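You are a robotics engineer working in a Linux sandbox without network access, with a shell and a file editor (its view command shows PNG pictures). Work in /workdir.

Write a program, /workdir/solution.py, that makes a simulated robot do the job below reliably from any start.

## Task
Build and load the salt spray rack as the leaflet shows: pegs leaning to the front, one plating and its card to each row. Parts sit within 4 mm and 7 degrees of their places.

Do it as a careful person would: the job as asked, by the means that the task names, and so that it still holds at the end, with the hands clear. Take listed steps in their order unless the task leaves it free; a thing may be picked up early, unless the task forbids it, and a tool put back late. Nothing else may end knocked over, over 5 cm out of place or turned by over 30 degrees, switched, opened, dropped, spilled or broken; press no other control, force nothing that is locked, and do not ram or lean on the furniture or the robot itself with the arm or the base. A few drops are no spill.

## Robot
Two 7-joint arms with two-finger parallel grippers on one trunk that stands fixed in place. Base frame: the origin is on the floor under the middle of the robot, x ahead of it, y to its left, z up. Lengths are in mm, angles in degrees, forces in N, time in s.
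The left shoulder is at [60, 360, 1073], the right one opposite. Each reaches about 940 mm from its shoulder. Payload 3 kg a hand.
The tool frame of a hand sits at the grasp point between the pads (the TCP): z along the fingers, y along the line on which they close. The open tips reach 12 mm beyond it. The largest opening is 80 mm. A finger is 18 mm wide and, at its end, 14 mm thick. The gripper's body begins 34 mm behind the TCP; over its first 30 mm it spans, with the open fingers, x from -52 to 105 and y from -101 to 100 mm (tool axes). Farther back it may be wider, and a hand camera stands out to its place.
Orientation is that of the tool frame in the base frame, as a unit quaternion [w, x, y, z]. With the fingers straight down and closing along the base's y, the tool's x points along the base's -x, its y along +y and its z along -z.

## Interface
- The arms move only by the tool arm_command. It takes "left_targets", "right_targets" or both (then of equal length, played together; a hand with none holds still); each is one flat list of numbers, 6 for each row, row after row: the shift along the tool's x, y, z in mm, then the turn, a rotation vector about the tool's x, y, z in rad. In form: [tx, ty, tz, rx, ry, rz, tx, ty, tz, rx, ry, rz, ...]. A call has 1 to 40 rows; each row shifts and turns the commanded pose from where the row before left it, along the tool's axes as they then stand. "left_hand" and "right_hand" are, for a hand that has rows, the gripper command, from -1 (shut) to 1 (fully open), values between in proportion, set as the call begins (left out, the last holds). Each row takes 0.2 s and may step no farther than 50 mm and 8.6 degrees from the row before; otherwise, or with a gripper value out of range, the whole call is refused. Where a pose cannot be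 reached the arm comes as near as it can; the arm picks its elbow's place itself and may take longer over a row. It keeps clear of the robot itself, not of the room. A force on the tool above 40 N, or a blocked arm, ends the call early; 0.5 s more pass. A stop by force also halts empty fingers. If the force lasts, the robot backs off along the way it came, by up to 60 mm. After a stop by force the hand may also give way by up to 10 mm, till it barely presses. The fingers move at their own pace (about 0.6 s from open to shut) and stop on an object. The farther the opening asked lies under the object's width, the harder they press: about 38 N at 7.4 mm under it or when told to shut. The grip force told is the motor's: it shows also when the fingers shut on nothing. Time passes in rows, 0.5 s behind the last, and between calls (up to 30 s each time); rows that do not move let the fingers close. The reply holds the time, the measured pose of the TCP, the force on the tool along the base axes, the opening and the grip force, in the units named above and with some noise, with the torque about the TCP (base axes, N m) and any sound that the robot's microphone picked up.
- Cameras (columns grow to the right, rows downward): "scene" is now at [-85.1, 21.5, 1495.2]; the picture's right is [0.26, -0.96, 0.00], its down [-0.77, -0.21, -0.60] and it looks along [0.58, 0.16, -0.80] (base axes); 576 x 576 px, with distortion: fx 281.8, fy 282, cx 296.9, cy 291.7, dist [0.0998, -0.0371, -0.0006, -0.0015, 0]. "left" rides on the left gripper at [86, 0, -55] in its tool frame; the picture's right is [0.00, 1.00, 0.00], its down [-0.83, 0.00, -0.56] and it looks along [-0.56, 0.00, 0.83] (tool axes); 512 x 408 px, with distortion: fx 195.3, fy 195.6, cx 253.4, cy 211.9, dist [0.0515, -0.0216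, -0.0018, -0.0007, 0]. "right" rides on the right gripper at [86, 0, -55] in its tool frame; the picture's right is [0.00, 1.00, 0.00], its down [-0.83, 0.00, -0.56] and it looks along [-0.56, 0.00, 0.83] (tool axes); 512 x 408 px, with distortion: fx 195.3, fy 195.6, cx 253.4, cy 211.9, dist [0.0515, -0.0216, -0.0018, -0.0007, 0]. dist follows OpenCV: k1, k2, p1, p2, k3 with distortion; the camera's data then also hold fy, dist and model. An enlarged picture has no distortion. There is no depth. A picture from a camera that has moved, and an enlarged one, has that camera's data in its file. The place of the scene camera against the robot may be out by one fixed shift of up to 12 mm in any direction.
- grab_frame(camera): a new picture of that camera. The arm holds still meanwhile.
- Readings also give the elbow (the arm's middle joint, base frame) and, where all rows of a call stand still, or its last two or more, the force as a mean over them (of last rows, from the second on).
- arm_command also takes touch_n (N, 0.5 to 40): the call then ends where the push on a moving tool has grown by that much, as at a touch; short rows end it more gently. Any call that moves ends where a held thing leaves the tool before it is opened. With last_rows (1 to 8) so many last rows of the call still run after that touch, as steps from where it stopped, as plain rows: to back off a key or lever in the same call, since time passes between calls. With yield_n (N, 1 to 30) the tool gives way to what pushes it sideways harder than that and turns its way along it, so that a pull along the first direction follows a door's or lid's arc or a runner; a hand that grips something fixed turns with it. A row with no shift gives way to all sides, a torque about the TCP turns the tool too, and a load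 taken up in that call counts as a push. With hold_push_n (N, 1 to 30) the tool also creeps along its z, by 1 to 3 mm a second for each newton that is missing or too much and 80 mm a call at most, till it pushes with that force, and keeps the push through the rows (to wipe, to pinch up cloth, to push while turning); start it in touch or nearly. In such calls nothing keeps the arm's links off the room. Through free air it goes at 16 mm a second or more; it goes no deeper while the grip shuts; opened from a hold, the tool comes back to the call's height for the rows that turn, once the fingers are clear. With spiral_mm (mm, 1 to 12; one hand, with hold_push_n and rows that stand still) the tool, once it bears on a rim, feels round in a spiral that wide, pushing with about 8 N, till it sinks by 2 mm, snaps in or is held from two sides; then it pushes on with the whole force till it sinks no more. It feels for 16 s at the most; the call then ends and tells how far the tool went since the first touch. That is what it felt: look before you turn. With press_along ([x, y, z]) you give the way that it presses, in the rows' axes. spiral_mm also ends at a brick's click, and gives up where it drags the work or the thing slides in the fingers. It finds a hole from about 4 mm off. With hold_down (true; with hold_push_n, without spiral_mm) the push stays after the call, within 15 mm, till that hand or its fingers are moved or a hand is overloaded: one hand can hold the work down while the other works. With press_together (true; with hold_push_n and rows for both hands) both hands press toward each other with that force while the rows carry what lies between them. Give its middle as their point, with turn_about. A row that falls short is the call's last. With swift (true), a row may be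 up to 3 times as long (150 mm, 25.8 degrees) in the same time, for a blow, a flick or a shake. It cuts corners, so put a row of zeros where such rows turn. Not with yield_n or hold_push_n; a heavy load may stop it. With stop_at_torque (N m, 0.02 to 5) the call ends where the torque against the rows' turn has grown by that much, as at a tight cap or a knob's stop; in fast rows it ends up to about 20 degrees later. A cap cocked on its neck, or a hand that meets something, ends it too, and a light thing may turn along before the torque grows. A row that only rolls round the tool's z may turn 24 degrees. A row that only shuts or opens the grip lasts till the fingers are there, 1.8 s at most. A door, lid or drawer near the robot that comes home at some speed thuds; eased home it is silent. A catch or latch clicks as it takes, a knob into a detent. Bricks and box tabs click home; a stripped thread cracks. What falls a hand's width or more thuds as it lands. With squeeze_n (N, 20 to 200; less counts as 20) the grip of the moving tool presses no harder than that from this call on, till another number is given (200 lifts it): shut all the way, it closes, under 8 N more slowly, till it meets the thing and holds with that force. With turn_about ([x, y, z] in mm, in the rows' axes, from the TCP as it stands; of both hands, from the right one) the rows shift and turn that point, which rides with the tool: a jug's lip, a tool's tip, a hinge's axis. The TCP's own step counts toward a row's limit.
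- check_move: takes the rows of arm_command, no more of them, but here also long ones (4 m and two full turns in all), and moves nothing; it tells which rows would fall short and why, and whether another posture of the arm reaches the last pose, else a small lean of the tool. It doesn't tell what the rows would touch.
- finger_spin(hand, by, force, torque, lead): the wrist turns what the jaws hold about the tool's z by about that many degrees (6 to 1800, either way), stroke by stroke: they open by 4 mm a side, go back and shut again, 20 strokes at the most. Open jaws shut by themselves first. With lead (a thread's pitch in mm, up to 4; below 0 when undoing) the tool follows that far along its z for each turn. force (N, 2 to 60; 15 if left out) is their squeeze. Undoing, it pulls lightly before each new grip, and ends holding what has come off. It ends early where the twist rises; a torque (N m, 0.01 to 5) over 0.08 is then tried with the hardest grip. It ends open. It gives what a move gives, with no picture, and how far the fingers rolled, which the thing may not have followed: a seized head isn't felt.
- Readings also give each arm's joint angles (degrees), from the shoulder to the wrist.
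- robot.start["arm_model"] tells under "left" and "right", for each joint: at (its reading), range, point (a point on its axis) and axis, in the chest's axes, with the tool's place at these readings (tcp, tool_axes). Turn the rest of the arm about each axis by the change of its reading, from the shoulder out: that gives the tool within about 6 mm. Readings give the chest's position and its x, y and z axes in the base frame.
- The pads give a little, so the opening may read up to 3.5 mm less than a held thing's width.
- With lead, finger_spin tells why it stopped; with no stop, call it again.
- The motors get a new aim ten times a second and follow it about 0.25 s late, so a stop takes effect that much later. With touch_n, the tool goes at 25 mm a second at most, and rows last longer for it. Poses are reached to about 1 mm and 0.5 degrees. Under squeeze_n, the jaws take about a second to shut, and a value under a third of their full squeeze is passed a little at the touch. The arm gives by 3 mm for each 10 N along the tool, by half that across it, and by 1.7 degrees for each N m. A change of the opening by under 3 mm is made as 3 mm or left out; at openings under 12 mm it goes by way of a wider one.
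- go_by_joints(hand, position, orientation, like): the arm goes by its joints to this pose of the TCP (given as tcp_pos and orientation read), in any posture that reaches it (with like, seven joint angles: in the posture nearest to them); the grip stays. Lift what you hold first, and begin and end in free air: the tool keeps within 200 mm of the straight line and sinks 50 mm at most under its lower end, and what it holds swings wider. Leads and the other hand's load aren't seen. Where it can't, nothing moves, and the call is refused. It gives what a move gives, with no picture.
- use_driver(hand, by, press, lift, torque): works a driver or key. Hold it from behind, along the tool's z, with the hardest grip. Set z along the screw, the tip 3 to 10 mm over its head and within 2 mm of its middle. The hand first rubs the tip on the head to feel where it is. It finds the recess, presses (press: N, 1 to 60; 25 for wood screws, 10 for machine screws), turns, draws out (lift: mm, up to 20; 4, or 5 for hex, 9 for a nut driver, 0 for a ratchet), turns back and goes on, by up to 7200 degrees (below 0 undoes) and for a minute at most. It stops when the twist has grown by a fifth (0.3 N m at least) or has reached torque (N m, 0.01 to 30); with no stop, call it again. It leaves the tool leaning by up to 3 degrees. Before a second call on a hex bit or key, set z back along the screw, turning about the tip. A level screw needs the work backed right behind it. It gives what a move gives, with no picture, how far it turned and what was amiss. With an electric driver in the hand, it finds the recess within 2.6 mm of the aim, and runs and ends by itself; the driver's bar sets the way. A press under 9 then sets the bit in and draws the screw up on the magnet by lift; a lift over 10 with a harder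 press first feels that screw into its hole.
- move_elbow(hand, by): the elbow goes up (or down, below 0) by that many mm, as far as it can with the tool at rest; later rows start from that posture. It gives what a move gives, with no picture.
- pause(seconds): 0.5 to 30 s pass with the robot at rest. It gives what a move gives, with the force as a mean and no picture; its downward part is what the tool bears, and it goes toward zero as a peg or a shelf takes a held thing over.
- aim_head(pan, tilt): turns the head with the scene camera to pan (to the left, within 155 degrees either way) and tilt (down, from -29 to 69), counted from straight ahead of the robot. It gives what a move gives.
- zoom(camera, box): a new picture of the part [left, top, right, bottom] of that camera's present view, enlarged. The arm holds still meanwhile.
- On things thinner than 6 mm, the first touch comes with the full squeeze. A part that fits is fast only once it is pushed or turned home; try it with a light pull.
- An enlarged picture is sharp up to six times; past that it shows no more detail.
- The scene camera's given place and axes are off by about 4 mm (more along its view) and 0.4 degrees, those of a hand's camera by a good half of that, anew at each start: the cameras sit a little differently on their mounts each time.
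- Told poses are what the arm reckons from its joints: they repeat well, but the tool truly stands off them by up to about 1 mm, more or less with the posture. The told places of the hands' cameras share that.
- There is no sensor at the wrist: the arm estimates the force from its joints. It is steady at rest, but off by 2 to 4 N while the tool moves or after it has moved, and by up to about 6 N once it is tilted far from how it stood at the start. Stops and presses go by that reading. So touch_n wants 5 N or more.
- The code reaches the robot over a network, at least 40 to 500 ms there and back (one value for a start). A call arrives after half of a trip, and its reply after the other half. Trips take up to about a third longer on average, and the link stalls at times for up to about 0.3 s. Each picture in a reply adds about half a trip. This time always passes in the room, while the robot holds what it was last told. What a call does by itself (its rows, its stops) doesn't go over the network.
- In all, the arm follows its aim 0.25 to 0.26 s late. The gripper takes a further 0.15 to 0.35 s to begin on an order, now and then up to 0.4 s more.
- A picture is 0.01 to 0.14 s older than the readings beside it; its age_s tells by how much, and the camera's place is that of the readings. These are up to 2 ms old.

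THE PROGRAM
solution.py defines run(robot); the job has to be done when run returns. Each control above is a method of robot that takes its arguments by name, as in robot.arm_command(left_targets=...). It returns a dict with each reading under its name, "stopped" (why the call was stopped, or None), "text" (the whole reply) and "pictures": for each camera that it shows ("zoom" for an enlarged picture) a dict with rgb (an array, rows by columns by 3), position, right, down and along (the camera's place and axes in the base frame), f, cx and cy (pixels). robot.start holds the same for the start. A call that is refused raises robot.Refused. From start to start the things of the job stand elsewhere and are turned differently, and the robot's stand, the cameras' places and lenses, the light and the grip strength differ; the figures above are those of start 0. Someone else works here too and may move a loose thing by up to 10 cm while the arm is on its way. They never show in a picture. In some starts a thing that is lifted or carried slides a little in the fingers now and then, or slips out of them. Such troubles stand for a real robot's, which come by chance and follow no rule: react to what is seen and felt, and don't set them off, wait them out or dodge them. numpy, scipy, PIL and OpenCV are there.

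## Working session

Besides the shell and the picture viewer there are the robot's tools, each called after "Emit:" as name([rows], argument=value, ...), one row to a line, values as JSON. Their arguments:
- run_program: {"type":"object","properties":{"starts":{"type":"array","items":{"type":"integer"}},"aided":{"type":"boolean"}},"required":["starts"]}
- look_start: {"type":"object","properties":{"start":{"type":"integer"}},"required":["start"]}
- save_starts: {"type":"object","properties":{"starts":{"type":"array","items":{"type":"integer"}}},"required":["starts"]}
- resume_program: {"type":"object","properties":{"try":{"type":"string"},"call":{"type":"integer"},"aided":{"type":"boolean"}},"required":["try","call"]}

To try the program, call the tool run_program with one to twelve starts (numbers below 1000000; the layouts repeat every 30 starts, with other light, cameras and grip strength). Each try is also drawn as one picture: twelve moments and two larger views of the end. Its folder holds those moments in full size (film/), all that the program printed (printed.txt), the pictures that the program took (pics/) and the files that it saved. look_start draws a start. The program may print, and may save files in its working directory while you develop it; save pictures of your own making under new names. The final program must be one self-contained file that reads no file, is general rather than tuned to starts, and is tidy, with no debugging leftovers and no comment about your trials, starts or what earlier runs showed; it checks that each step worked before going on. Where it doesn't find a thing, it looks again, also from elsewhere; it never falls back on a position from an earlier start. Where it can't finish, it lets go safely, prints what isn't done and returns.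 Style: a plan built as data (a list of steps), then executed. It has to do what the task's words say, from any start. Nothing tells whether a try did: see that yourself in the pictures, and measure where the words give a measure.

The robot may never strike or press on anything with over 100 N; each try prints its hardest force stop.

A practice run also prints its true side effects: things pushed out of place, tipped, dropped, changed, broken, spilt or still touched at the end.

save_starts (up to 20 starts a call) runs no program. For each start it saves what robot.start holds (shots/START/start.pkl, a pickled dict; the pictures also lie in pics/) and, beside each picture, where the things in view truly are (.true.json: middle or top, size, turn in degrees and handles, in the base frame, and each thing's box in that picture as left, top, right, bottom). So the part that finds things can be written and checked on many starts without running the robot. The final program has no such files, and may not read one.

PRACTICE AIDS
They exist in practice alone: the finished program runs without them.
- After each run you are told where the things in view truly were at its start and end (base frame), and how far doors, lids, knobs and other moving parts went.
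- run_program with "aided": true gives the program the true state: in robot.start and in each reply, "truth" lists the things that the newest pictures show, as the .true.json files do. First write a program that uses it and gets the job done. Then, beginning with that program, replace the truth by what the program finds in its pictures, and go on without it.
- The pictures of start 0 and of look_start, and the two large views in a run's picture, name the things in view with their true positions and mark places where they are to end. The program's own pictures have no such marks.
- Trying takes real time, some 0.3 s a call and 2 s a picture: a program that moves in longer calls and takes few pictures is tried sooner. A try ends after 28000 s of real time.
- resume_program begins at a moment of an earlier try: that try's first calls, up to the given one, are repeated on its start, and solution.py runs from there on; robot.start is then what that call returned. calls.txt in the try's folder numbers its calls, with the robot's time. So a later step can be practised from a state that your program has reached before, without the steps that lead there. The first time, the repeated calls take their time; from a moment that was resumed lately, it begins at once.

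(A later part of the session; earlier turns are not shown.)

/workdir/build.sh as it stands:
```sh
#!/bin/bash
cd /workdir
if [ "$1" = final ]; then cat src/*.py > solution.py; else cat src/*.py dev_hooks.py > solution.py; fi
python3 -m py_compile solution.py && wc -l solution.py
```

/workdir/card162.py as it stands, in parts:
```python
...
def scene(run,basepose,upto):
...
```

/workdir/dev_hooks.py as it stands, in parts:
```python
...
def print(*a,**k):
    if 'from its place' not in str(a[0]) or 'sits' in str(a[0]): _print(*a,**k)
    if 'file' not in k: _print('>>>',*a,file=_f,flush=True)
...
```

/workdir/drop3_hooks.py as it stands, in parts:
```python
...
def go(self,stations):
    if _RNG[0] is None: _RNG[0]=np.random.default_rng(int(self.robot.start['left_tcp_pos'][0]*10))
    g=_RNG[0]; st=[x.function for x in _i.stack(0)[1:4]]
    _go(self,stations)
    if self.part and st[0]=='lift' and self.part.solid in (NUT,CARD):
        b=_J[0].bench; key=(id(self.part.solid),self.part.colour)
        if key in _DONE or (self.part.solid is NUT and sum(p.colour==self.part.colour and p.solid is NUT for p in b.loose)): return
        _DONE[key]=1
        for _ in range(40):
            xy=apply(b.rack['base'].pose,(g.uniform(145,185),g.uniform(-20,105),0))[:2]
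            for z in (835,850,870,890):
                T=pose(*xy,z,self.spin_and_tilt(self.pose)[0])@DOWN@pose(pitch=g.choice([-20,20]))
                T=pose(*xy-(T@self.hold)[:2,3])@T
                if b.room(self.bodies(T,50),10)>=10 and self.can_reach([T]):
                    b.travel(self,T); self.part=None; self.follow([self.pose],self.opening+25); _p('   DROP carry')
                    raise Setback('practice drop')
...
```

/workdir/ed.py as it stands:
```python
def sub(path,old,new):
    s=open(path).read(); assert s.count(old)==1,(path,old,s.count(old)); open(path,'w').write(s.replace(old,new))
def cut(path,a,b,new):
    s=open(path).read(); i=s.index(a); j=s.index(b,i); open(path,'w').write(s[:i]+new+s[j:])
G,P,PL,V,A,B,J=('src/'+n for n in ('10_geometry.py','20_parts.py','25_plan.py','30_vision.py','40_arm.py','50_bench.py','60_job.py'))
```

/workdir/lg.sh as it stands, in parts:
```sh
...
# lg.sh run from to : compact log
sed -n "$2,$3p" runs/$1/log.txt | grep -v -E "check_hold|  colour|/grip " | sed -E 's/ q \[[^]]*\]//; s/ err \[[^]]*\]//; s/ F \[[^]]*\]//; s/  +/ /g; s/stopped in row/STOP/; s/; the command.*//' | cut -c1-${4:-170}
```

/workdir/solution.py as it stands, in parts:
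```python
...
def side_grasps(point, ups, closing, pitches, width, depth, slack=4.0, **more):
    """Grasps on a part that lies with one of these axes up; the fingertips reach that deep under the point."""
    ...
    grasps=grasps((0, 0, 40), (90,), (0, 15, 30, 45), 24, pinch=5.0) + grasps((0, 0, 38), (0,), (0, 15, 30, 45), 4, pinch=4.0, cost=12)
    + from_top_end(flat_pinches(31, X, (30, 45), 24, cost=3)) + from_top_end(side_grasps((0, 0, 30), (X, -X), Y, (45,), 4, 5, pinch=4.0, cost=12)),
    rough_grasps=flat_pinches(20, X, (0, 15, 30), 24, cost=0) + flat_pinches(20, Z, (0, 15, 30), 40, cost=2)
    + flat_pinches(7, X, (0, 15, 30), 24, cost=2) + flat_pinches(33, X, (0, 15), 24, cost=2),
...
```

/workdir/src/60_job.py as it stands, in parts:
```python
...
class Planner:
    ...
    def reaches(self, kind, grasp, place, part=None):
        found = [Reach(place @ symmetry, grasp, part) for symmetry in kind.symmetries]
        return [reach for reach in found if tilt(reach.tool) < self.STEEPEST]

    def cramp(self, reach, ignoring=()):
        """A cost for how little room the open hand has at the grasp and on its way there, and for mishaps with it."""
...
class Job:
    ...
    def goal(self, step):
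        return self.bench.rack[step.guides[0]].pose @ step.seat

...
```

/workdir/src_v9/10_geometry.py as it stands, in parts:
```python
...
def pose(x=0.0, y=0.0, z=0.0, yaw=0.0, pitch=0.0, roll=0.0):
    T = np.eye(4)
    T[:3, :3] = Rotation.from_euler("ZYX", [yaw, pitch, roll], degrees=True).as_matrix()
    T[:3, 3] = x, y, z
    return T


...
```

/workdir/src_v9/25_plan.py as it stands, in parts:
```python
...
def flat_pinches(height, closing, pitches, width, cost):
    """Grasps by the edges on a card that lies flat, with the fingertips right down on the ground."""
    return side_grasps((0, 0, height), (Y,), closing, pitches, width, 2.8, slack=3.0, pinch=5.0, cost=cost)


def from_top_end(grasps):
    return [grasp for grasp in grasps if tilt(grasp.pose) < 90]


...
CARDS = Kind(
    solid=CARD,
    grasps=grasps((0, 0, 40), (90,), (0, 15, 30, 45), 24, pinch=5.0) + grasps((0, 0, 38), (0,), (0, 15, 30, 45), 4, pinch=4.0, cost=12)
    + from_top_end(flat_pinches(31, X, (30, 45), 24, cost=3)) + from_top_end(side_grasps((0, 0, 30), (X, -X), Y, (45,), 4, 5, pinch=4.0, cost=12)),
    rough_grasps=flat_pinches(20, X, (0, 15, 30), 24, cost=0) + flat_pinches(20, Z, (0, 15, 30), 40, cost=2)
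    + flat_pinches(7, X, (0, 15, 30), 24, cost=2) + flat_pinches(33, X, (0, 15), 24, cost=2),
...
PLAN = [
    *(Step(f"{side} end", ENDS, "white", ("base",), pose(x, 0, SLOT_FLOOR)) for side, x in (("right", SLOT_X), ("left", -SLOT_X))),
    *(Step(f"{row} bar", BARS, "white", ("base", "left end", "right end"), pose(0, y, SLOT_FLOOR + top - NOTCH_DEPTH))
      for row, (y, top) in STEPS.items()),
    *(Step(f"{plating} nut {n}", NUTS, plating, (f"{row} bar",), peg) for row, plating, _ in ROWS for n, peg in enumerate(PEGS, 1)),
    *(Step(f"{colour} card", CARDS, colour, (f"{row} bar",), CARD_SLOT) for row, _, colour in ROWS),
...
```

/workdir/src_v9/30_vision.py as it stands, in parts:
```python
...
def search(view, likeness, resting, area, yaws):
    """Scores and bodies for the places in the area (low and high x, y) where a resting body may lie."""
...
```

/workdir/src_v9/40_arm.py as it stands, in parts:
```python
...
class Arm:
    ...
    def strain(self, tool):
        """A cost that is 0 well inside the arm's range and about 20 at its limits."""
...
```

```bash
cd /workdir; f=runs/057_start162/log.txt; n=$(grep -n "blue card: practice drop" $f | cut -d: -f1); sed -n "$n,\$p" $f | grep -E "to_(seat|take|nudge) [lr]|>>>|seize/(feel|grip)|truth|confirm|take/lift" | sed -E 's/ q \[[^]]*\]//; s/ err \[[^]]*\]//; s/  +/ /g; s/stopped in row/STOP/' | cut -c1-150 | head -90; sed -n '/def seize/,/def lift/p' src/60_job.py
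```

```text
>>> blue card: practice drop
 truth [([423.0, -20.0, 755.0], -91.0, 90)]
 truth [([423.0, -20.0, 755.0], -91.0, 90)]
 to_take right [405.8 -19.3 765. 179.3 30. 180. ] tilt 30 w 24.0 cramp 11.8 4.9s
892s r take/seize/grip 1 [373.6 -17.7 821.5] w 31.3 0.0 F [1.3, 2.0, 0.6] 
896s r take/seize/feel 13 [405.1 -19.2 768.4] w 31.2 0.1 F [0.8, 2.9, 3.2] 
898s r take/seize/grip 1 [405.1 -19.2 768.4] w 22.9 23.2 F [0.2, 3.9, 2.9] 
 truth [([481.0, 19.0, 755.0], -90.0, 90)]
 to_seat right [ 458.4 19.6 767.7 -0.3 -45. -180. ] tilt 45 w 24.0 cramp 1.3 -> [ 427.7 202.9 852. 174.5 45. -180. ] tilt 45 w 24.0 cramp 4.1 2.6s
950s r take/seize/grip 1 [412.6 20. 814. ] w 31.0 0.0 F [2.0, 2.9, -0.1] 
954s r take/seize/feel 15 [457. 19.3 768.3] w 31.0 0.6 F [-1.4, 4.3, 3.7] 
956s r take/seize/feel 1 [459.9 20.5 768.3] w 31.0 0.1 F [-2.6, 2.5, 8.4] 
957s r take/seize/grip 1 [460.3 20.4 768.3] w 19.9 2.9 F [-2.0, 2.8, 8.3] 
959s r take/seize/grip 1 [460.3 20.2 768.5] w 31.0 0.1 F [-0.2, 3.4, -1.8] 
>>> blue card: the fingers did not close on the part
 truth [([487.0, 21.0, 755.0], -90.0, 90)]
 to_take left [ 469.2 22.8 766.7 179.4 29.8 -179.9] tilt 30 w 24.0 cramp 2.3 0.6s
1002s l take/seize/grip 1 [437.4 24. 823.7] w 31.0 0.1 F [-0.6, 0.3, 0.2] 
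1006s l take/seize/feel 14 [467.4 21.1 768. ] w 31.0 0.5 F [-0.3, 1.1, 4.7] 
1008s l take/seize/grip 1 [467.3 21.3 768.1] w 22.9 19.0 F [0.4, 1.5, 2.5] 
 truth [([484.0, -7.0, 755.0], -90.0, 90)]
 to_take left [465.7 -5.1 765. -0.2 -30.1 180. ] tilt 30 w 24.0 cramp 11.2 2.8s
1064s l take/seize/grip 1 [433.6 -4.9 821. ] w 31.3 0.1 F [0.2, 0.0, 1.9] 
1068s l take/seize/feel 14 [465.7 -6.1 768.5] w 31.3 0.0 F [-0.5, 0.3, 4.4] 
1070s l take/seize/grip 1 [465.9 -5.8 768.5] w 22.9 18.7 F [-0.2, 0.8, 3.9] 
 truth [([457.0, 18.0, 755.0], -90.0, 90)]
 to_take left [438.8 18.9 766.1 0.3 -30.1 179.9] tilt 30 w 24.0 cramp 4.2 0.8s
1117s l take/seize/grip 1 [405.4 20. 820.9] w 31.2 0.0 F [0.1, -0.7, 0.5] 
1120s l take/seize/feel 13 [439.1 18. 768.6] w 31.0 0.1 F [0.4, 1.0, 1.6] STOP 13 (left hand): the force on the tool changed by as much as was asked; 
1123s l take/seize/grip 1 [439.1 18. 768.6] w 22.9 19.3 F [0.1, 1.2, 1.5] 
 truth [([456.0, 17.0, 755.0], -89.0, 90)]
 to_seat right [ 433. 16.9 767.6 0.5 -44.9 -180. ] tilt 45 w 24.0 cramp 1.4 -> [ 427.7 202.9 852. 174.5 45. -180. ] tilt 45 w 24.0 cramp 4.1 3.5s
1167s r take/seize/grip 1 [387.5 16.2 813.5] w 30.6 0.0 F [0.9, 4.1, -1.4] 
1170s r take/seize/feel 13 [431.8 17.3 768.3] w 30.6 0.0 F [-0.1, 4.3, 4.8] 
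1172s r take/seize/feel 1 [432.9 17.7 768.3] w 30.6 0.0 F [-1.2, 3.7, 8.2] 
1173s r take/seize/grip 1 [433.3 17.2 768.2] w 19.3 3.1 F [-0.5, 3.2, 8.0] 
1175s r take/seize/grip 1 [433.2 17. 768.4] w 30.6 0.2 F [0.5, 4.0, -0.7] 
>>> blue card: the fingers did not close on the part
 truth [([463.0, 17.0, 755.0], -87.0, 90)]
 to_take left [445.4 17.4 764.6 2.8 -30. 180. ] tilt 30 w 24.0 cramp 25.5 2.3s
1201s l take/seize/grip 1 [413.7 15.5 820.8] w 31.3 0.1 F [0.8, -0.5, 1.6] 
1205s l take/seize/feel 14 [444.4 17.6 768.5] w 31.2 0.1 F [-0.1, 1.2, 3.2] 
1206s l take/seize/feel 1 [445.7 16.2 768.6] w 31.2 0.0 F [-1.2, 1.8, 5.8] 
1208s l take/seize/grip 1 [446.2 16.3 768.6] w 22.9 23.8 F [-1.8, 1.0, 5.7] 
 truth [([432.0, 18.0, 755.0], -90.0, 90)]
 to_take right [ 415.4 16.3 768.1 -4. -27.6 -171.4] tilt 29 w 24.0 cramp 16.2 3.7s
1254s r take/seize/grip 1 [384.9 8.8 824.3] w 30.8 0.0 F [1.5, 3.2, 0.0] 
1258s r take/seize/feel 15 [413.7 17.8 769. ] w 30.9 0.1 F [-1.4, 1.6, 5.8] 
1260s r take/seize/feel 1 [415.7 18.7 768.8] w 31.0 1.0 F [-1.8, 0.7, 10.1] 
1262s r take/seize/grip 1 [416.4 18.2 768.7] w 22.9 19.0 F [1.1, 2.4, 9.3] 
 truth [([432.0, 15.0, 755.0], -89.0, 90)]
 to_take left [432.2 14.4 765.9 90.7 -5.7 179.3] tilt 6 w 40.0 cramp 0.5 3.5s
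1316s l take/seize/grip 1 [432.4 7.5 830.3] w 46.9 0.1 F [0.6, 0.3, 0.1] 
1320s l take/seize/feel 15 [432.9 12.2 767.5] w 46.9 0.3 F [0.1, -0.3, 1.6] STOP 15 (left hand): the force on the tool changed by as much as was asked
1322s l take/seize/grip 1 [432.9 12.1 767.8] w 39.0 23.9 F [-0.2, 0.4, 2.2] 
 truth [([433.0, 18.0, 755.0], -120.0, 90)]
 to_seat right [ 413.8 29.3 768.1 -33. -42. -175.9] tilt 42 w 24.0 cramp 3.4 -> [ 427.7 202.9 852. 174.5 45. -180. ] tilt 45 w 24.0 cramp 4.1 4.9s
1365s r take/seize/grip 1 [374.8 49.4 816.3] w 30.6 0.1 F [2.4, 2.7, 0.4] 
1369s r take/seize/feel 14 [412. 31.1 769.1] w 30.6 0.1 F [-0.6, 2.9, 6.7] 
1370s r take/seize/feel 1 [412.1 31. 769.2] w 30.6 0.2 F [1.3, 2.2, 5.3] STOP 1 (right hand): the force on the tool changed by as much as was asked; t
1372s r take/seize/grip 1 [411.5 31.2 769. ] w 18.6 0.0 F [1.9, 1.8, 6.8] 
1373s r take/seize/grip 1 [411.5 31.1 768.9] w 30.6 0.1 F [0.7, 1.9, 1.1] 
>>> blue card: the fingers did not close on the part
 truth [([435.0, 19.0, 755.0], -120.0, 90)]
 to_take right [419.7 28.4 763.5 -30.1 -30. 180. ] tilt 30 w 24.0 cramp 11.3 13.6s
1418s r take/seize/feel 14 [418.6 28.8 768.5] w 30.6 0.0 F [0.6, 1.4, 1.2] STOP 14 (right hand): the force on the tool changed by as much as was asked
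1419s r take/seize/feel 1 [418.8 28.3 768.4] w 30.4 0.0 F [-0.1, 2.8, 5.3] 
1421s r take/seize/grip 1 [418.9 27.9 768.4] w 22.9 18.7 F [-0.7, 2.2, 5.6] 
 truth [([458.0, 19.0, 755.0], -121.0, 90)]
 to_take right [ 442. 26.5 767.4 -35.9 -29.8 -170.1] tilt 31 w 24.0 cramp 26.4 4.3s
1459s r take/seize/grip 1 [409.6 36.8 823.2] w 31.3 0.0 F [1.5, 2.0, -0.5] 
1463s r take/seize/feel 15 [440.5 29. 769.3] w 31.3 0.1 F [0.5, 2.6, 1.3] STOP 15 (right hand): the force on the tool changed by as much as was asked;
1464s r take/seize/feel 1 [441.2 28.8 768.9] w 31.6 1.2 F [-2.3, 2.2, 9.5] 
1466s r take/seize/grip 1 [441.2 28.6 768.8] w 22.9 23.6 F [-1.2, 1.3, 8.9] 
 to_take right [440.8 25.1 766.6 -30. -30.1 179.9] tilt 30 w 24.0 cramp 2.9 0.8s
1520s r take/seize/grip 1 [412.5 41. 821.6] w 31.3 0.0 F [1.7, 1.3, -0.1] 
1524s r take/seize/feel 14 [439. 25.9 768.5] w 31.5 0.3 F [0.6, 1.4, 1.1] STOP 14 (right hand): the force on the tool changed by as much as was asked;
1525s r take/seize/feel 1 [440.4 25.5 768.6] w 31.3 0.0 F [-0.3, 2.5, 5.9] 
1526s r take/seize/grip 1 [440.6 25.4 768.5] w 22.9 23.8 F [0.0, 3.0, 5.1] 
 truth [([459.0, 20.0, 755.0], -119.0, 90)]
 to_seat right [ 438.8 31.7 767.7 -28.7 -45. -180. ] tilt 45 w 24.0 cramp 1.6 -> [ 427.7 202.9 852. 174.5 45. -180. ] tilt 45 w 24.0 cramp 4.1 4.1s
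1564s r take/seize/grip 1 [398.9 53.8 813.6] w 31.0 0.1 F [1.9, 3.5, 0.2] 
1569s r take/seize/feel 15 [436.5 33.2 768.4] w 30.8 0.0 F [-1.4, 3.2, 6.1] 
1570s r take/seize/feel 1 [439. 32.5 768.2] w 30.8 0.1 F [-1.7, 2.6, 11.7] 
1571s r take/seize/grip 1 [439.3 32.3 768.2] w 19.8 2.8 F [-1.7, 2.9, 10.8] 
1573s r take/seize/grip 1 [438.9 32.6 768.4] w 30.8 0.0 F [0.7, 3.7, 0.6] 
>>> blue card: the fingers did not close on the part
 truth [([465.0, 23.0, 755.0], -118.0, 90)]
 to_seat right [445.6 34. 767.2 -24.7 -38.8 173.5] tilt 39 w 24.0 cramp 24.4 -> [ 427.7 202.9 852. 174.5 45. -180. ] tilt 45 w 24.0 cramp 4.1 2.2s
1590s r take/seize/grip 1 [412. 56.7 818.2] w 31.5 0.1 F [2.2, 2.8, -1.1] 
    def seize(self, arm, take):
        """Closes the fingers on a loose part; returns its pose in the tool's frame."""
        self.arm, part, grasp = arm, take.part, take.grasp
        part.pose, self.spot = take.place, part.centre
        self.bench.travel(arm, take.raised(self.APPROACH))
        arm.grip(grasp.gape)
        self.sight(part, take.tool, 3.0, self.least, 0.25)
        take = Reach(part.pose, grasp)
        if arm.feel([take.raised(self.APPROACH - 15), take.tool]) and gap(arm.pose, take.tool)[0] > 3 + grasp.slack:
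            raise self.mishap(take.tool, "the hand touched something on its way down")
        self.sight(part, take.tool, 1.0, self.least - 0.15, 0.0)
        if gap(part.pose @ grasp.pose, arm.pose)[0] > 1.8:
            arm.feel([part.pose @ grasp.pose])
        offset = untwist(inv(part.pose @ grasp.pose) @ arm.pose)
        arm.grip(grasp.width - grasp.pinch)
        if not -3.5 < arm.opening - grasp.width < 1.2:
            arm.grip(grasp.gape)
            self.bench.loose.remove(part)
            raise self.mishap(take.tool, "the fingers did not close on the part")
        return inv(grasp.pose @ twist(offset * [1, 0, 1, 0, 1, 0]))

    def take(self, arm, take):
        hold = self.seize(arm, take)
        self.bench.loose.remove(take.part)
        arm.part, arm.grasp, arm.hold, self.fumbles = take.part, take.grasp, hold, 0
        self.lift(way_out(take.place, arm.pose) if stands(take.place) else Z)

    def lift(self, up):
```

```bash
cd /workdir && python3 - <<'EOF'
import glob,re,collections
S=collections.defaultdict(list)
for f in sorted(glob.glob('runs/0[3-5]*/log.txt')):
    cur=None
    for l in open(f):
        m=re.search(r'to_(seat|take) (left|right) \[([^\]]*)\] tilt (\d+) w (24|40)\.0',l)
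        if m:
            v=[float(x) for x in m.group(3).split()]; cur=(int(m.group(4)),m.group(5),m.group(2)[0]) if v[2]<772 and not (m.group(5)=='24' and int(m.group(4))<1 and v[2]>763 and 0) else None; n=0
        elif re.search(r'to_(seat|take|nudge|bench)',l): cur=None
        elif cur and 'seize/grip' in l:
            w=float(re.search(r' w ([\d.]+)',l).group(1)); W=int(cur[1])
            z=float(re.search(r'\[([^\]]*)\]',l).group(1).split()[2])
            if w<W+2:
                S[(round(cur[0]/7.5)*7.5,cur[1])].append((w>W-3.5,f[5:17],cur[2],z)); cur=None
for k in sorted(S): print(k,sum(x[0] for x in S[k]),'of',len(S[k]))
for x in S[(45,'24')]: print(x)
EOF
cat > seat38.py <<'EOF'
exec(open('card162.py').read().split("if __name__")[0])
job,b,pl=scene('056_start162',pose(496,272,750,-95),19); goal=job.goal(PLAN[-1])
for p in (30,34,37,40,45):
    for g in from_top_end(flat_pinches(31,X,(p,),24,cost=3)): print(p,[([round(a.strain(r.tool)) for a in b.arms],round(pl.cramp(r))) for r in pl.reaches(CARDS,g,goal)])
EOF
python3 seat38.py
```

```text
(0.0, '24') 117 of 118
(0.0, '40') 6 of 6
(7.5, '40') 6 of 6
(15.0, '24') 30 of 30
(15.0, '40') 13 of 13
(22.5, '24') 4 of 4
(30.0, '24') 69 of 70
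(30.0, '40') 8 of 8
(37.5, '24') 0 of 1
(45.0, '24') 28 of 44
(52.5, '24') 1 of 1
(True, '030_start56/', 'l', 765.7)
(True, '031_start13/', 'l', 765.1)
(False, '031_start20/', 'r', 767.6)
(False, '031_start57/', 'r', 769.2)
(True, '031_start58/', 'r', 764.9)
(True, '031_start58/', 'r', 764.8)
(True, '031_start58/', 'l', 768.4)
(True, '031_start58/', 'l', 765.1)
(True, '031_start58/', 'r', 764.9)
(True, '037_start117', 'r', 769.2)
(True, '038_start13/', 'l', 765.2)
(True, '038_start13/', 'r', 768.2)
(True, '038_start20/', 'r', 765.1)
(False, '038_start20/', 'r', 767.9)
(False, '038_start5/l', 'r', 768.0)
(True, '038_start5/l', 'l', 765.4)
(True, '038_start57/', 'l', 765.2)
(True, '055_start159', 'r', 764.9)
(True, '055_start159', 'r', 765.2)
(True, '055_start159', 'r', 765.0)
(True, '055_start159', 'r', 765.3)
(True, '056_start152', 'l', 768.0)
(False, '056_start155', 'l', 769.8)
(False, '056_start155', 'r', 765.1)
(False, '056_start155', 'r', 765.1)
(True, '056_start155', 'r', 765.0)
(False, '056_start162', 'r', 768.2)
(False, '056_start162', 'l', 769.0)
(False, '056_start162', 'r', 768.2)
(True, '056_start162', 'l', 769.9)
(False, '056_start162', 'r', 768.2)
(True, '057_start157', 'r', 768.2)
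(True, '057_start157', 'r', 768.5)
(True, '057_start161', 'l', 768.1)
(True, '057_start161', 'r', 768.4)
(True, '057_start161', 'r', 768.3)
(True, '057_start162', 'r', 768.3)
(True, '057_start162', 'r', 768.2)
(False, '057_start162', 'r', 768.3)
(False, '057_start162', 'r', 768.2)
(False, '057_start162', 'r', 769.0)
(False, '057_start162', 'r', 768.2)
(False, '057_start162', 'r', 768.0)
(True, '057_start162', 'r', 768.7)
30 [([1, 30], 498), ([80, 1], 68)]
30 [([0, 30], 498), ([80, 0], 68)]
34 [([1, 22], 504), ([78, 1], 7)]
34 [([0, 22], 504), ([78, 0], 7)]
37 [([1, 18], 532), ([73, 1], 7)]
37 [([0, 18], 532), ([73, 0], 7)]
40 [([1, 13], 509), ([66, 1], 6)]
40 [([0, 13], 509), ([66, 0], 6)]
45 [([1, 8], 135), ([50, 1], 4)]
45 [([0, 8], 135), ([50, 0], 4)]
```

```bash
cd /workdir && python3 - <<'EOF'
exec(open('ed.py').read())
sub(PL, '''    + from_top_end(flat_pinches(31, X, (30, 45), 24, cost=3)) + from_top_end(side_grasps((0, 0, 30), (X, -X), Y, (45,), 4, 5, pinch=4.0, cost=12)),
''', '''    + from_top_end(flat_pinches(31, X, (30, 36), 24, cost=3) + flat_pinches(31, X, (45,), 24, cost=12))
    + from_top_end(side_grasps((0, 0, 30), (X, -X), Y, (45,), 4, 5, pinch=4.0, cost=12)),
''')
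EOF
python3 card_dbg2.py | tail -4; ./build.sh && sed -e 's/self.part.solid in (NUT,CARD)/self.part.solid is CARD/' -e "s/xy=apply(b.rack\['base'\].pose,(g.uniform(145,185),g.uniform(-20,105),0))\[:2\]/xy=b.fixtures['tray'].centre[:2]+g.uniform(-45,45,2)/" -e 's/for z in (835,850,870,890)/for z in (815,835,850)/' drop3_hooks.py >> solution.py && python3 -m py_compile solution.py
```

```text
    costs 150 [23.4 23.4 23.5] [23.9]
[434.2  14.2 755. ] [-0. -1.  0.] next 17.6365815109701 7 s
    costs 40 [24.3 49.7 86.1] [197.3]
seated after 1
1993 solution.py
```

Emit:
run_program(starts=[162,157,161,155], aided=true)

```text
start 162: the program ran to its end; ended at 1023 s after 720 calls; force stops 0; side effects: none; picture: runs/058_start162/film.png
truly, at the start (base frame, mm): grey rack base middle [496.0, 272.0, 761.0], turned -95.0 degrees; stepped rack end middle [350.0, 392.0, 790.0], turned -3.0 degrees; stepped rack end middle [347.0, 210.0, 790.0], turned 2.0 degrees; peg bar middle [483.0, 515.0, 768.0], turned 0.0 degrees; silver test nut middle [423.0, 55.0, 768.0], turned -95.0 degrees; silver test nut middle [373.0, 59.0, 768.0], turned -95.0 degrees; silver test nut middle [365.0, -37.0, 768.0], turned -95.0 degrees; silver test nut middle [472.0, 50.0, 768.0], turned -95.0 degrees; blue lot card middle [633.0, -94.0, 775.0], turned -91.0 degrees; peg bar middle [438.0, 577.0, 768.0], turned -2.0 degrees; gold test nut middle [464.0, -45.0, 768.0], turned -95.0 degrees; gold test nut middle [414.0, -41.0, 768.0], turned -95.0 degrees; gold test nut middle [518.0, -2.0, 768.0], turned -95.0 degrees; gold test nut middle [468.0, 2.0, 768.0], turned -95.0 degrees; red lot card middle [634.0, 6.0, 775.0], turned -91.0 degrees; peg bar middle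 [472.0, 649.0, 768.0], turned -13.0 degrees
truly, at the end (base frame, mm): grey rack base middle [496.0, 272.0, 761.0], turned -95.0 degrees; stepped rack end middle [506.0, 377.0, 800.0], turned -95.0 degrees; stepped rack end middle [487.0, 168.0, 800.0], turned -95.0 degrees; peg bar middle [447.0, 278.0, 806.0], turned -95.0 degrees; silver test nut middle [447.0, 317.0, 819.0], turned -154.0 degrees; silver test nut middle [443.0, 279.0, 818.0], turned -95.0 degrees; silver test nut middle [439.0, 241.0, 819.0], turned -95.0 degrees; silver test nut middle [450.0, 355.0, 818.0], turned -95.0 degrees; blue lot card middle [440.0, 201.0, 829.0], turned 84.0 degrees; peg bar middle [547.0, 269.0, 846.0], turned -95.0 degrees; gold test nut middle [493.0, 275.0, 839.0], turned -95.0 degrees; gold test nut middle [489.0, 237.0, 839.0], turned -95.0 degrees; gold test nut middle [496.0, 312.0, 839.0], turned -95.0 degrees; gold test nut middle [500.0, 350.0, 838.0], turned -96.0 degrees; red lot card middle [490.0, 197.0, 849.0], turned -95.0 degrees; peg bar middle [497.0, 274.0, 826.0], turned -95.0 degrees
silver nut 4: the part does not show where it was seen
green card: practice drop
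green card: the part does not show where it was seen
red card: practice drop
blue card: practice drop
The rack is built and loaded.
real 1731 s

start 157: the program ran to its end; ended at 1154 s after 865 calls; force stops 0; side effects: none; picture: runs/058_start157/film.png
truly, at the start (base frame, mm): grey rack base middle [457.0, 261.0, 761.0], turned -91.0 degrees; stepped rack end middle [317.0, 380.0, 790.0], turned 3.0 degrees; stepped rack end middle [311.0, 186.0, 790.0], turned -13.0 degrees; peg bar middle [397.0, 507.0, 768.0], turned 3.0 degrees; silver test nut middle [381.0, 34.0, 768.0], turned -93.0 degrees; silver test nut middle [331.0, 37.0, 768.0], turned -93.0 degrees; silver test nut middle [327.0, -59.0, 768.0], turned -93.0 degrees; silver test nut middle [431.0, 32.0, 768.0], turned -93.0 degrees; blue lot card middle [614.0, -80.0, 775.0], turned -70.0 degrees; peg bar middle [422.0, 578.0, 768.0], turned -1.0 degrees; gold test nut middle [427.0, -64.0, 768.0], turned -93.0 degrees; gold test nut middle [377.0, -62.0, 768.0], turned -93.0 degrees; gold test nut middle [479.0, -18.0, 768.0], turned -93.0 degrees; gold test nut middle [429.0, -16.0, 768.0], turned -93.0 degrees; red lot card middle [581.0, 14.0, 775.0], turned -70.0 degrees; peg bar middle [522.0, 634.0, 768.0], turned 1.0 degrees
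truly, at the end (base frame, mm): grey rack base middle [457.0, 261.0, 761.0], turned -91.0 degrees; stepped rack end middle [460.0, 366.0, 800.0], turned -92.0 degrees; stepped rack end middle [455.0, 156.0, 800.0], turned -92.0 degrees; peg bar middle [408.0, 263.0, 806.0], turned -92.0 degrees; silver test nut middle [404.0, 301.0, 818.0], turned -92.0 degrees; silver test nut middle [403.0, 263.0, 818.0], turned -91.0 degrees; silver test nut middle [402.0, 225.0, 818.0], turned -91.0 degrees; silver test nut middle [405.0, 339.0, 818.0], turned -92.0 degrees; blue lot card middle [405.0, 186.0, 829.0], turned -92.0 degrees; peg bar middle [508.0, 260.0, 846.0], turned -92.0 degrees; gold test nut middle [453.0, 262.0, 839.0], turned -92.0 degrees; gold test nut middle [452.0, 225.0, 839.0], turned -92.0 degrees; gold test nut middle [455.0, 338.0, 838.0], turned -32.0 degrees; gold test nut middle [454.0, 300.0, 838.0], turned -92.0 degrees; red lot card middle [455.0, 184.0, 849.0], turned -92.0 degrees; peg bar middle [458.0, 262.0, 826.0], turned -92.0 degrees
middle bar: the part does not show where it was seen
silver nut 3: the part does not show where it was seen
silver nut 4: the part does not show where it was seen
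green card: practice drop
red card: practice drop
blue card: practice drop
blue card: the part does not go home
blue card: the part does not go home
The rack is built and loaded.
real 1987 s

start 161: the program ran to its end; ended at 1118 s after 632 calls; force stops 0; side effects: none; picture: runs/058_start161/film.png
truly, at the start (base frame, mm): grey rack base middle [600.0, 169.0, 761.0], turned -86.0 degrees; stepped rack end middle [446.0, 294.0, 790.0], turned 8.0 degrees; stepped rack end middle [447.0, 96.0, 790.0], turned 7.0 degrees; peg bar middle [549.0, 416.0, 768.0], turned -1.0 degrees; silver test nut middle [532.0, -52.0, 768.0], turned -89.0 degrees; silver test nut middle [482.0, -54.0, 768.0], turned -89.0 degrees; silver test nut middle [484.0, -150.0, 768.0], turned -89.0 degrees; silver test nut middle [582.0, -51.0, 768.0], turned -89.0 degrees; blue lot card middle [794.0, -178.0, 775.0], turned -59.0 degrees; peg bar middle [557.0, 483.0, 768.0], turned 2.0 degrees; gold test nut middle [584.0, -147.0, 768.0], turned -89.0 degrees; gold test nut middle [534.0, -148.0, 768.0], turned -89.0 degrees; gold test nut middle [633.0, -98.0, 768.0], turned -89.0 degrees; gold test nut middle [583.0, -99.0, 768.0], turned -89.0 degrees; red lot card middle [744.0, -92.0, 775.0], turned -59.0 degrees; peg bar middle [529.0, 560.0, 768.0], turned -175.0 degrees
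truly, at the end (base frame, mm): grey rack base middle [600.0, 169.0, 761.0], turned -86.0 degrees; stepped rack end middle [607.0, 65.0, 800.0], turned -86.0 degrees; stepped rack end middle [594.0, 275.0, 800.0], turned -86.0 degrees; peg bar middle [550.0, 167.0, 806.0], turned -87.0 degrees; silver test nut middle [541.0, 244.0, 819.0], turned -87.0 degrees; silver test nut middle [544.0, 206.0, 819.0], turned -87.0 degrees; silver test nut middle [549.0, 130.0, 819.0], turned -86.0 degrees; silver test nut middle [546.0, 168.0, 819.0], turned -87.0 degrees; blue lot card middle [555.0, 90.0, 829.0], turned -86.0 degrees; peg bar middle [601.0, 171.0, 826.0], turned -86.0 degrees; gold test nut middle [599.0, 133.0, 839.0], turned -86.0 degrees; gold test nut middle [594.0, 209.0, 839.0], turned -87.0 degrees; gold test nut middle [596.0, 171.0, 839.0], turned -86.0 degrees; gold test nut middle [591.0, 247.0, 839.0], turned -86.0 degrees; red lot card middle [606.0, 93.0, 849.0], turned 94.0 degrees; peg bar middle [650.0, 174.0, 846.0], turned -86.0 degrees
green card: practice drop
red card: practice drop
blue card: practice drop
The rack is built and loaded.
real 1776 s

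start 155: the program ran to its end; ended at 1051 s after 626 calls; force stops 0; side effects: none; picture: runs/058_start155/film.png
truly, at the start (base frame, mm): grey rack base middle [442.0, 209.0, 761.0], turned -86.0 degrees; stepped rack end middle [286.0, 294.0, 790.0], turned 1.0 degrees; stepped rack end middle [308.0, 109.0, 790.0], turned -2.0 degrees; peg bar middle [409.0, 405.0, 768.0], turned -1.0 degrees; silver test nut middle [370.0, -55.0, 768.0], turned -86.0 degrees; silver test nut middle [320.0, -59.0, 768.0], turned -86.0 degrees; silver test nut middle [326.0, -154.0, 768.0], turned -86.0 degrees; silver test nut middle [419.0, -52.0, 768.0], turned -86.0 degrees; blue lot card middle [620.0, -164.0, 775.0], turned -103.0 degrees; peg bar middle [498.0, 462.0, 768.0], turned 1.0 degrees; gold test nut middle [425.0, -148.0, 768.0], turned -86.0 degrees; gold test nut middle [376.0, -151.0, 768.0], turned -86.0 degrees; gold test nut middle [472.0, -97.0, 768.0], turned -86.0 degrees; gold test nut middle [422.0, -100.0, 768.0], turned -86.0 degrees; red lot card middle [642.0, -66.0, 775.0], turned -103.0 degrees; peg bar middle [394.0, 514.0, 768.0], turned 177.0 degrees
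truly, at the end (base frame, mm): grey rack base middle [442.0, 209.0, 761.0], turned -86.0 degrees; stepped rack end middle [435.0, 313.0, 800.0], turned -86.0 degrees; stepped rack end middle [450.0, 104.0, 800.0], turned -86.0 degrees; peg bar middle [443.0, 209.0, 826.0], turned -86.0 degrees; silver test nut middle [386.0, 244.0, 818.0], turned -86.0 degrees; silver test nut middle [389.0, 205.0, 818.0], turned -85.0 degrees; silver test nut middle [391.0, 167.0, 818.0], turned -86.0 degrees; silver test nut middle [383.0, 281.0, 818.0], turned -86.0 degrees; blue lot card middle [399.0, 129.0, 829.0], turned -85.0 degrees; peg bar middle [393.0, 206.0, 806.0], turned -86.0 degrees; gold test nut middle [439.0, 210.0, 839.0], turned -86.0 degrees; gold test nut middle [441.0, 172.0, 839.0], turned -86.0 degrees; gold test nut middle [433.0, 285.0, 838.0], turned -27.0 degrees; gold test nut middle [436.0, 247.0, 838.0], turned -86.0 degrees; red lot card middle [449.0, 132.0, 849.0], turned -86.0 degrees; peg bar middle [492.0, 213.0, 846.0], turned -86.0 degrees
front bar: the part does not show where it was seen
green card: practice drop
red card: practice drop
blue card: practice drop
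The rack is built and loaded.
real 1671 s
```

```bash
cd /workdir && ./build.sh final && cp solution.py solution_059.py && cp -r src src_v10 && diff solution_054.py solution.py | grep '^>' | cut -c1-170; grep -n -i -E "truth|open\(|imwrite|pickle|debug|trial|practice" solution.py; python3 -m pyflakes solution.py 2>&1 | head
```

```text
1873 solution.py
>     + from_top_end(flat_pinches(31, X, (30, 36), 24, cost=3) + flat_pinches(31, X, (45,), 24, cost=12))
>     + from_top_end(side_grasps((0, 0, 30), (X, -X), Y, (45,), 4, 5, pinch=4.0, cost=12)),
>     def vantages(self, point, distance, arms):
>         """The best few arms, tool poses and camera places for a look at the point, away from those of the last few times."""
>         options = []
>         options.sort(key=lambda o: o[0])
>         return itertools.islice(((arm, tool, eye) for _, arm, tool, eye in options if self.room(arm.bodies(tool, Arm.OPEN), 30) >= 30), 6)
> 
>     def overlook(self, point, radius, arms=None):
>         """Brings a hand's camera over the point, as close as there is room for; returns that arm."""
>         arms = arms or [arm for arm in self.arms if arm.part] or self.arms
>         for distance in (150, 200, 260, 330):
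>             for arm, tool, eye in self.vantages(point, distance + 1.2 * radius, arms):
>                 self.call_on(arm)
>                 if arm.can_reach([tool]):
>                     self.travel(arm, tool)
>                     if not arm.part:
>                         arm.grip(Arm.OPEN)
>                     self.eyes.append(eye)
>                     return arm
>         self.mishaps, self.seat_costs = [], {}
>     def room_to_clear(self, parts, others):
>         """The hand at the best grasp on one of the parts if the others were gone; None if there would still be no good one."""
>         kind = parts[0].kind
>         for cost, take in cheapest(options, lambda take: self.cramp(take, others), 1):
>             return Body(hand_solid(take.grasp.gape), take.tool) if cost < 1.4 * self.AFFORDABLE else None
>         return None
>     def rate_grasps(self, kind, goal):
>         """Notes what it will cost each arm to put a part in at that goal with each grasp; at worst, another setting down."""
>         puts = {grasp: self.reaches(kind, grasp, goal) for grasp in kind.grasps}
>         self.seat_costs = {(arm, grasp): min([30, *(self.cramp(put) + put.slant + arm.strain(put.tool) for put in puts[grasp])])
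>                            for arm, grasp in itertools.product(self.bench.arms, puts)}
> 
>         """A cost for a grasp that is still to come and for what has to follow it, with whichever arm suits both."""
>         strain = min(arm.strain(take.tool) + self.seat_costs.get((arm, take.grasp), 0) for arm in self.bench.arms)
>         return take.grasp.cost + take.slant + self.detour(kind, take.grasp) + strain
>     def to_bench(self, arm, kept_free):
>             body = Body(kind.solid, pose(z=3) @ put.place)
>             intrudes = kept_free is not None and body.clearance(kept_free, 12) < 12
>             return self.cramp(put) + 100 * (intrudes or any(body.clearance(thing, 1) < 1 for thing in bench.things()))
>         """The arm and the fingertip's poses at both ends of the best drag: to a good grasp, or else into the open; None if there is none."""
>         shifts = cheapest(shifts, lambda shift: min(2 * self.AFFORDABLE, self.next_grasp(part.kind, shift @ part.pose, part)), 8, patience=25)
>     def set_down(self, kept_free=None):
>         put = self.planner.to_bench(arm, kept_free)
>         others = [other for other in self.bench.loose if other not in parts]
>         hand = None if choice else self.planner.room_to_clear(parts, others)
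>         for other in (other for other in others if hand and hand.clearance(other, 3) < 3):
>         self.set_down(hand)
>             self.planner.rate_grasps(step.kind, seated.pose)
python3.13: No module named pyflakes
```

Emit:
run_program(starts=[164,165,166,167,168,169,170,171,172,173,174,175])

```text
start 164: the program ran to its end; ended at 711 s after 528 calls; force stops 0; side effects: none; picture: runs/059_start164/film.png
truly, at the start (base frame, mm): grey rack base middle [603.0, 212.0, 761.0], turned -94.0 degrees; stepped rack end middle [471.0, 291.0, 790.0], turned 3.0 degrees; stepped rack end middle [465.0, 83.0, 790.0], turned -7.0 degrees; peg bar middle [556.0, 401.0, 768.0], turned 3.0 degrees; silver test nut middle [520.0, -72.0, 768.0], turned -86.0 degrees; silver test nut middle [470.0, -75.0, 768.0], turned -86.0 degrees; silver test nut middle [477.0, -171.0, 768.0], turned -86.0 degrees; silver test nut middle [570.0, -68.0, 768.0], turned -86.0 degrees; blue lot card middle [757.0, -168.0, 775.0], turned -66.0 degrees; peg bar middle [600.0, 467.0, 768.0], turned -7.0 degrees; gold test nut middle [577.0, -164.0, 768.0], turned -86.0 degrees; gold test nut middle [527.0, -168.0, 768.0], turned -86.0 degrees; gold test nut middle [623.0, -113.0, 768.0], turned -86.0 degrees; gold test nut middle [574.0, -116.0, 768.0], turned -86.0 degrees; red lot card middle [717.0, -76.0, 775.0], turned -66.0 degrees; peg bar middle [552.0, 564.0, 768.0], turned -1.0 degrees
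truly, at the end (base frame, mm): grey rack base middle [603.0, 212.0, 761.0], turned -94.0 degrees; stepped rack end middle [611.0, 317.0, 800.0], turned -94.0 degrees; stepped rack end middle [595.0, 107.0, 800.0], turned -94.0 degrees; peg bar middle [653.0, 209.0, 846.0], turned -94.0 degrees; silver test nut middle [552.0, 253.0, 818.0], turned -94.0 degrees; silver test nut middle [549.0, 215.0, 819.0], turned -94.0 degrees; silver test nut middle [546.0, 176.0, 819.0], turned -95.0 degrees; silver test nut middle [555.0, 291.0, 818.0], turned -94.0 degrees; blue lot card middle [547.0, 137.0, 829.0], turned -94.0 degrees; peg bar middle [553.0, 215.0, 806.0], turned -94.0 degrees; gold test nut middle [596.0, 175.0, 838.0], turned -95.0 degrees; gold test nut middle [599.0, 214.0, 839.0], turned -95.0 degrees; gold test nut middle [602.0, 251.0, 839.0], turned -95.0 degrees; gold test nut middle [605.0, 289.0, 839.0], turned -95.0 degrees; red lot card middle [597.0, 136.0, 849.0], turned -94.0 degrees; peg bar middle [603.0, 213.0, 826.0], turned -94.0 degrees
right end: 0.7 mm and 0.2 degrees from its place
left end: 0.4 mm and 0.2 degrees from its place
front bar: 1.1 mm and 0.1 degrees from its place
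middle bar: 1.2 mm and 0.2 degrees from its place
back bar: 1.0 mm and 0.2 degrees from its place
black nut 1: 1.6 mm and 0.3 degrees from its place
black nut 2: 1.0 mm and 0.5 degrees from its place
black nut 3: 0.9 mm and 0.5 degrees from its place
black nut 4: 0.7 mm and 0.4 degrees from its place
gold nut 1: 1.1 mm and 0.6 degrees from its place
gold nut 2: 1.1 mm and 0.5 degrees from its place
gold nut 3: 1.2 mm and 0.7 degrees from its place
gold nut 4: the part slipped out of the fingers
gold nut 4: 2.0 mm and 0.6 degrees from its place
silver nut 1: 1.1 mm and 0.3 degrees from its place
silver nut 2: 1.0 mm and 0.8 degrees from its place
silver nut 3: 1.1 mm and 0.6 degrees from its place
silver nut 4: 0.2 mm and 0.6 degrees from its place
green card: 0.6 mm and 0.5 degrees from its place
red card: 1.7 mm and 1.3 degrees from its place
blue card: 0.4 mm and 0.8 degrees from its place
black nut 1: 0.3 mm and 0.5 degrees from its place
black nut 2: 0.6 mm and 0.3 degrees from its place
black nut 3: 0.7 mm and 0.7 degrees from its place
black nut 4: 0.5 mm and 0.4 degrees from its place
green card: 0.4 mm and 0.8 degrees from its place
silver nut 1: 0.6 mm and 0.4 degrees from its place
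silver nut 2: 0.6 mm and 0.9 degrees from its place
silver nut 3: 0.6 mm and 0.6 degrees from its place
silver nut 4: 0.6 mm and 0.6 degrees from its place
blue card: 0.4 mm and 0.4 degrees from its place
gold nut 1: 0.3 mm and 0.5 degrees from its place
gold nut 2: 0.6 mm and 0.6 degrees from its place
gold nut 3: 0.8 mm and 0.7 degrees from its place
gold nut 4: 1.1 mm and 0.8 degrees from its place
red card: 0.2 mm and 0.5 degrees from its place
The rack is built and loaded.

start 165: the program ran to its end; ended at 666 s after 452 calls; force stops 0; side effects: none; picture: runs/059_start165/film.png
truly, at the start (base frame, mm): grey rack base middle [490.0, 280.0, 761.0], turned -92.0 degrees; stepped rack end middle [330.0, 402.0, 790.0], turned -2.0 degrees; stepped rack end middle [352.0, 196.0, 790.0], turned 9.0 degrees; peg bar middle [478.0, 467.0, 768.0], turned -12.0 degrees; silver test nut middle [434.0, 36.0, 768.0], turned -90.0 degrees; silver test nut middle [384.0, 36.0, 768.0], turned -90.0 degrees; silver test nut middle [385.0, -60.0, 768.0], turned -90.0 degrees; silver test nut middle [484.0, 37.0, 768.0], turned -90.0 degrees; blue lot card middle [638.0, -84.0, 775.0], turned -78.0 degrees; peg bar middle [453.0, 569.0, 768.0], turned 4.0 degrees; gold test nut middle [485.0, -59.0, 768.0], turned -90.0 degrees; gold test nut middle [435.0, -60.0, 768.0], turned -90.0 degrees; gold test nut middle [534.0, -11.0, 768.0], turned -90.0 degrees; gold test nut middle [484.0, -11.0, 768.0], turned -90.0 degrees; red lot card middle [617.0, 13.0, 775.0], turned -78.0 degrees; peg bar middle [476.0, 647.0, 768.0], turned 0.0 degrees
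truly, at the end (base frame, mm): grey rack base middle [490.0, 280.0, 761.0], turned -92.0 degrees; stepped rack end middle [494.0, 385.0, 800.0], turned -92.0 degrees; stepped rack end middle [487.0, 175.0, 800.0], turned -92.0 degrees; peg bar middle [541.0, 279.0, 846.0], turned -92.0 degrees; silver test nut middle [438.0, 321.0, 818.0], turned -92.0 degrees; silver test nut middle [436.0, 283.0, 818.0], turned -92.0 degrees; silver test nut middle [435.0, 246.0, 819.0], turned -92.0 degrees; silver test nut middle [439.0, 359.0, 818.0], turned -92.0 degrees; blue lot card middle [438.0, 206.0, 829.0], turned -92.0 degrees; peg bar middle [441.0, 283.0, 806.0], turned -92.0 degrees; gold test nut middle [485.0, 244.0, 839.0], turned -92.0 degrees; gold test nut middle [486.0, 282.0, 839.0], turned -92.0 degrees; gold test nut middle [488.0, 320.0, 839.0], turned -92.0 degrees; gold test nut middle [489.0, 357.0, 838.0], turned -91.0 degrees; red lot card middle [488.0, 204.0, 849.0], turned -92.0 degrees; peg bar middle [491.0, 281.0, 826.0], turned -92.0 degrees
right end: 0.4 mm and 0.2 degrees from its place
left end: 0.7 mm and 0.1 degrees from its place
front bar: 0.7 mm and 0.2 degrees from its place
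middle bar: 1.1 mm and 0.2 degrees from its place
back bar: 1.3 mm and 0.1 degrees from its place
black nut 1: 1.7 mm and 0.3 degrees from its place
black nut 2: 1.1 mm and 0.4 degrees from its place
black nut 3: 1.3 mm and 0.8 degrees from its place
black nut 4: 0.9 mm and 0.1 degrees from its place
gold nut 1: 1.3 mm and 0.5 degrees from its place
gold nut 2: 1.1 mm and 0.3 degrees from its place
gold nut 3: 1.2 mm and 0.3 degrees from its place
gold nut 4: 0.8 mm and 0.2 degrees from its place
silver nut 1: 0.7 mm and 0.6 degrees from its place
silver nut 2: 1.1 mm and 0.5 degrees from its place
silver nut 3: 1.0 mm and 0.1 degrees from its place
silver nut 4: 0.3 mm and 0.4 degrees from its place
green card: 1.0 mm and 0.8 degrees from its place
red card: 1.6 mm and 0.8 degrees from its place
blue card: 0.5 mm and 0.6 degrees from its place
black nut 1: 0.5 mm and 0.3 degrees from its place
black nut 2: 0.5 mm and 0.7 degrees from its place
black nut 3: 0.5 mm and 0.3 degrees from its place
black nut 4: 0.7 mm and 0.9 degrees from its place
green card: 0.4 mm and 0.5 degrees from its place
silver nut 1: 0.5 mm and 0.4 degrees from its place
silver nut 2: 0.7 mm and 0.5 degrees from its place
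silver nut 3: 0.5 mm and 0.2 degrees from its place
silver nut 4: 0.6 mm and 0.3 degrees from its place
blue card: 0.2 mm and 0.4 degrees from its place
gold nut 1: 0.8 mm and 0.7 degrees from its place
gold nut 2: 0.6 mm and 0.4 degrees from its place
gold nut 3: 0.9 mm and 0.6 degrees from its place
gold nut 4: 1.3 mm and 0.3 degrees from its place
red card: 0.4 mm and 0.6 degrees from its place
The rack is built and loaded.

start 166: the program ran to its end; ended at 881 s after 599 calls; force stops 0; side effects: none; picture: runs/059_start166/film.png
truly, at the start (base frame, mm): grey rack base middle [587.0, 191.0, 761.0], turned -86.0 degrees; stepped rack end middle [448.0, 283.0, 790.0], turned -6.0 degrees; stepped rack end middle [433.0, 104.0, 790.0], turned -5.0 degrees; peg bar middle [568.0, 420.0, 768.0], turned -1.0 degrees; silver test nut middle [529.0, -41.0, 768.0], turned -93.0 degrees; silver test nut middle [479.0, -39.0, 768.0], turned -93.0 degrees; silver test nut middle [475.0, -135.0, 768.0], turned -93.0 degrees; silver test nut middle [579.0, -44.0, 768.0], turned -93.0 degrees; blue lot card middle [750.0, -166.0, 775.0], turned -93.0 degrees; peg bar middle [591.0, 474.0, 768.0], turned -4.0 degrees; gold test nut middle [574.0, -140.0, 768.0], turned -93.0 degrees; gold test nut middle [524.0, -137.0, 768.0], turned -93.0 degrees; gold test nut middle [627.0, -94.0, 768.0], turned -93.0 degrees; gold test nut middle [577.0, -92.0, 768.0], turned -93.0 degrees; red lot card middle [755.0, -67.0, 775.0], turned -93.0 degrees; peg bar middle [636.0, 557.0, 768.0], turned -5.0 degrees
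truly, at the end (base frame, mm): grey rack base middle [587.0, 191.0, 761.0], turned -86.0 degrees; stepped rack end middle [595.0, 86.0, 800.0], turned -86.0 degrees; stepped rack end middle [578.0, 296.0, 800.0], turned -86.0 degrees; peg bar middle [587.0, 192.0, 826.0], turned -85.0 degrees; silver test nut middle [530.0, 223.0, 819.0], turned -145.0 degrees; silver test nut middle [527.0, 262.0, 818.0], turned -86.0 degrees; silver test nut middle [535.0, 148.0, 818.0], turned -85.0 degrees; silver test nut middle [532.0, 185.0, 818.0], turned -86.0 degrees; blue lot card middle [543.0, 109.0, 829.0], turned -86.0 degrees; peg bar middle [636.0, 195.0, 846.0], turned -86.0 degrees; gold test nut middle [585.0, 154.0, 838.0], turned -85.0 degrees; gold test nut middle [582.0, 192.0, 838.0], turned -86.0 degrees; gold test nut middle [579.0, 230.0, 838.0], turned -85.0 degrees; gold test nut middle [576.0, 267.0, 838.0], turned -85.0 degrees; red lot card middle [593.0, 115.0, 849.0], turned -85.0 degrees; peg bar middle [537.0, 186.0, 806.0], turned -86.0 degrees
right end: 0.1 mm and 0.2 degrees from its place
left end: 0.2 mm and 0.1 degrees from its place
front bar: 1.1 mm and 0.3 degrees from its place
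middle bar: the part slipped out of the fingers
middle bar: the part does not show where it was seen
middle bar: 1.0 mm and 0.3 degrees from its place
back bar: 0.7 mm and 0.2 degrees from its place
black nut 1: 1.4 mm and 0.6 degrees from its place
black nut 2: 1.4 mm and 0.5 degrees from its place
black nut 3: 1.4 mm and 0.4 degrees from its place
black nut 4: 1.6 mm and 0.2 degrees from its place
gold nut 1: 1.4 mm and 0.6 degrees from its place
gold nut 2: 1.1 mm and 0.8 degrees from its place
gold nut 3: 1.0 mm and 0.7 degrees from its place
gold nut 4: 1.3 mm and 0.7 degrees from its place
silver nut 1: the part slipped out of the fingers
silver nut 1: 0.9 mm and 0.5 degrees from its place
silver nut 2: the part does not show where it was seen
silver nut 2: 0.9 mm and 0.8 degrees from its place
silver nut 3: 0.6 mm and 0.5 degrees from its place
silver nut 4: the part does not show where it was seen
silver nut 4: 1.1 mm and 1.0 degrees from its place
green card: 2.3 mm and 1.2 degrees from its place
red card: 0.8 mm and 0.1 degrees from its place
blue card: 0.3 mm and 0.3 degrees from its place
black nut 1: 0.9 mm and 0.6 degrees from its place
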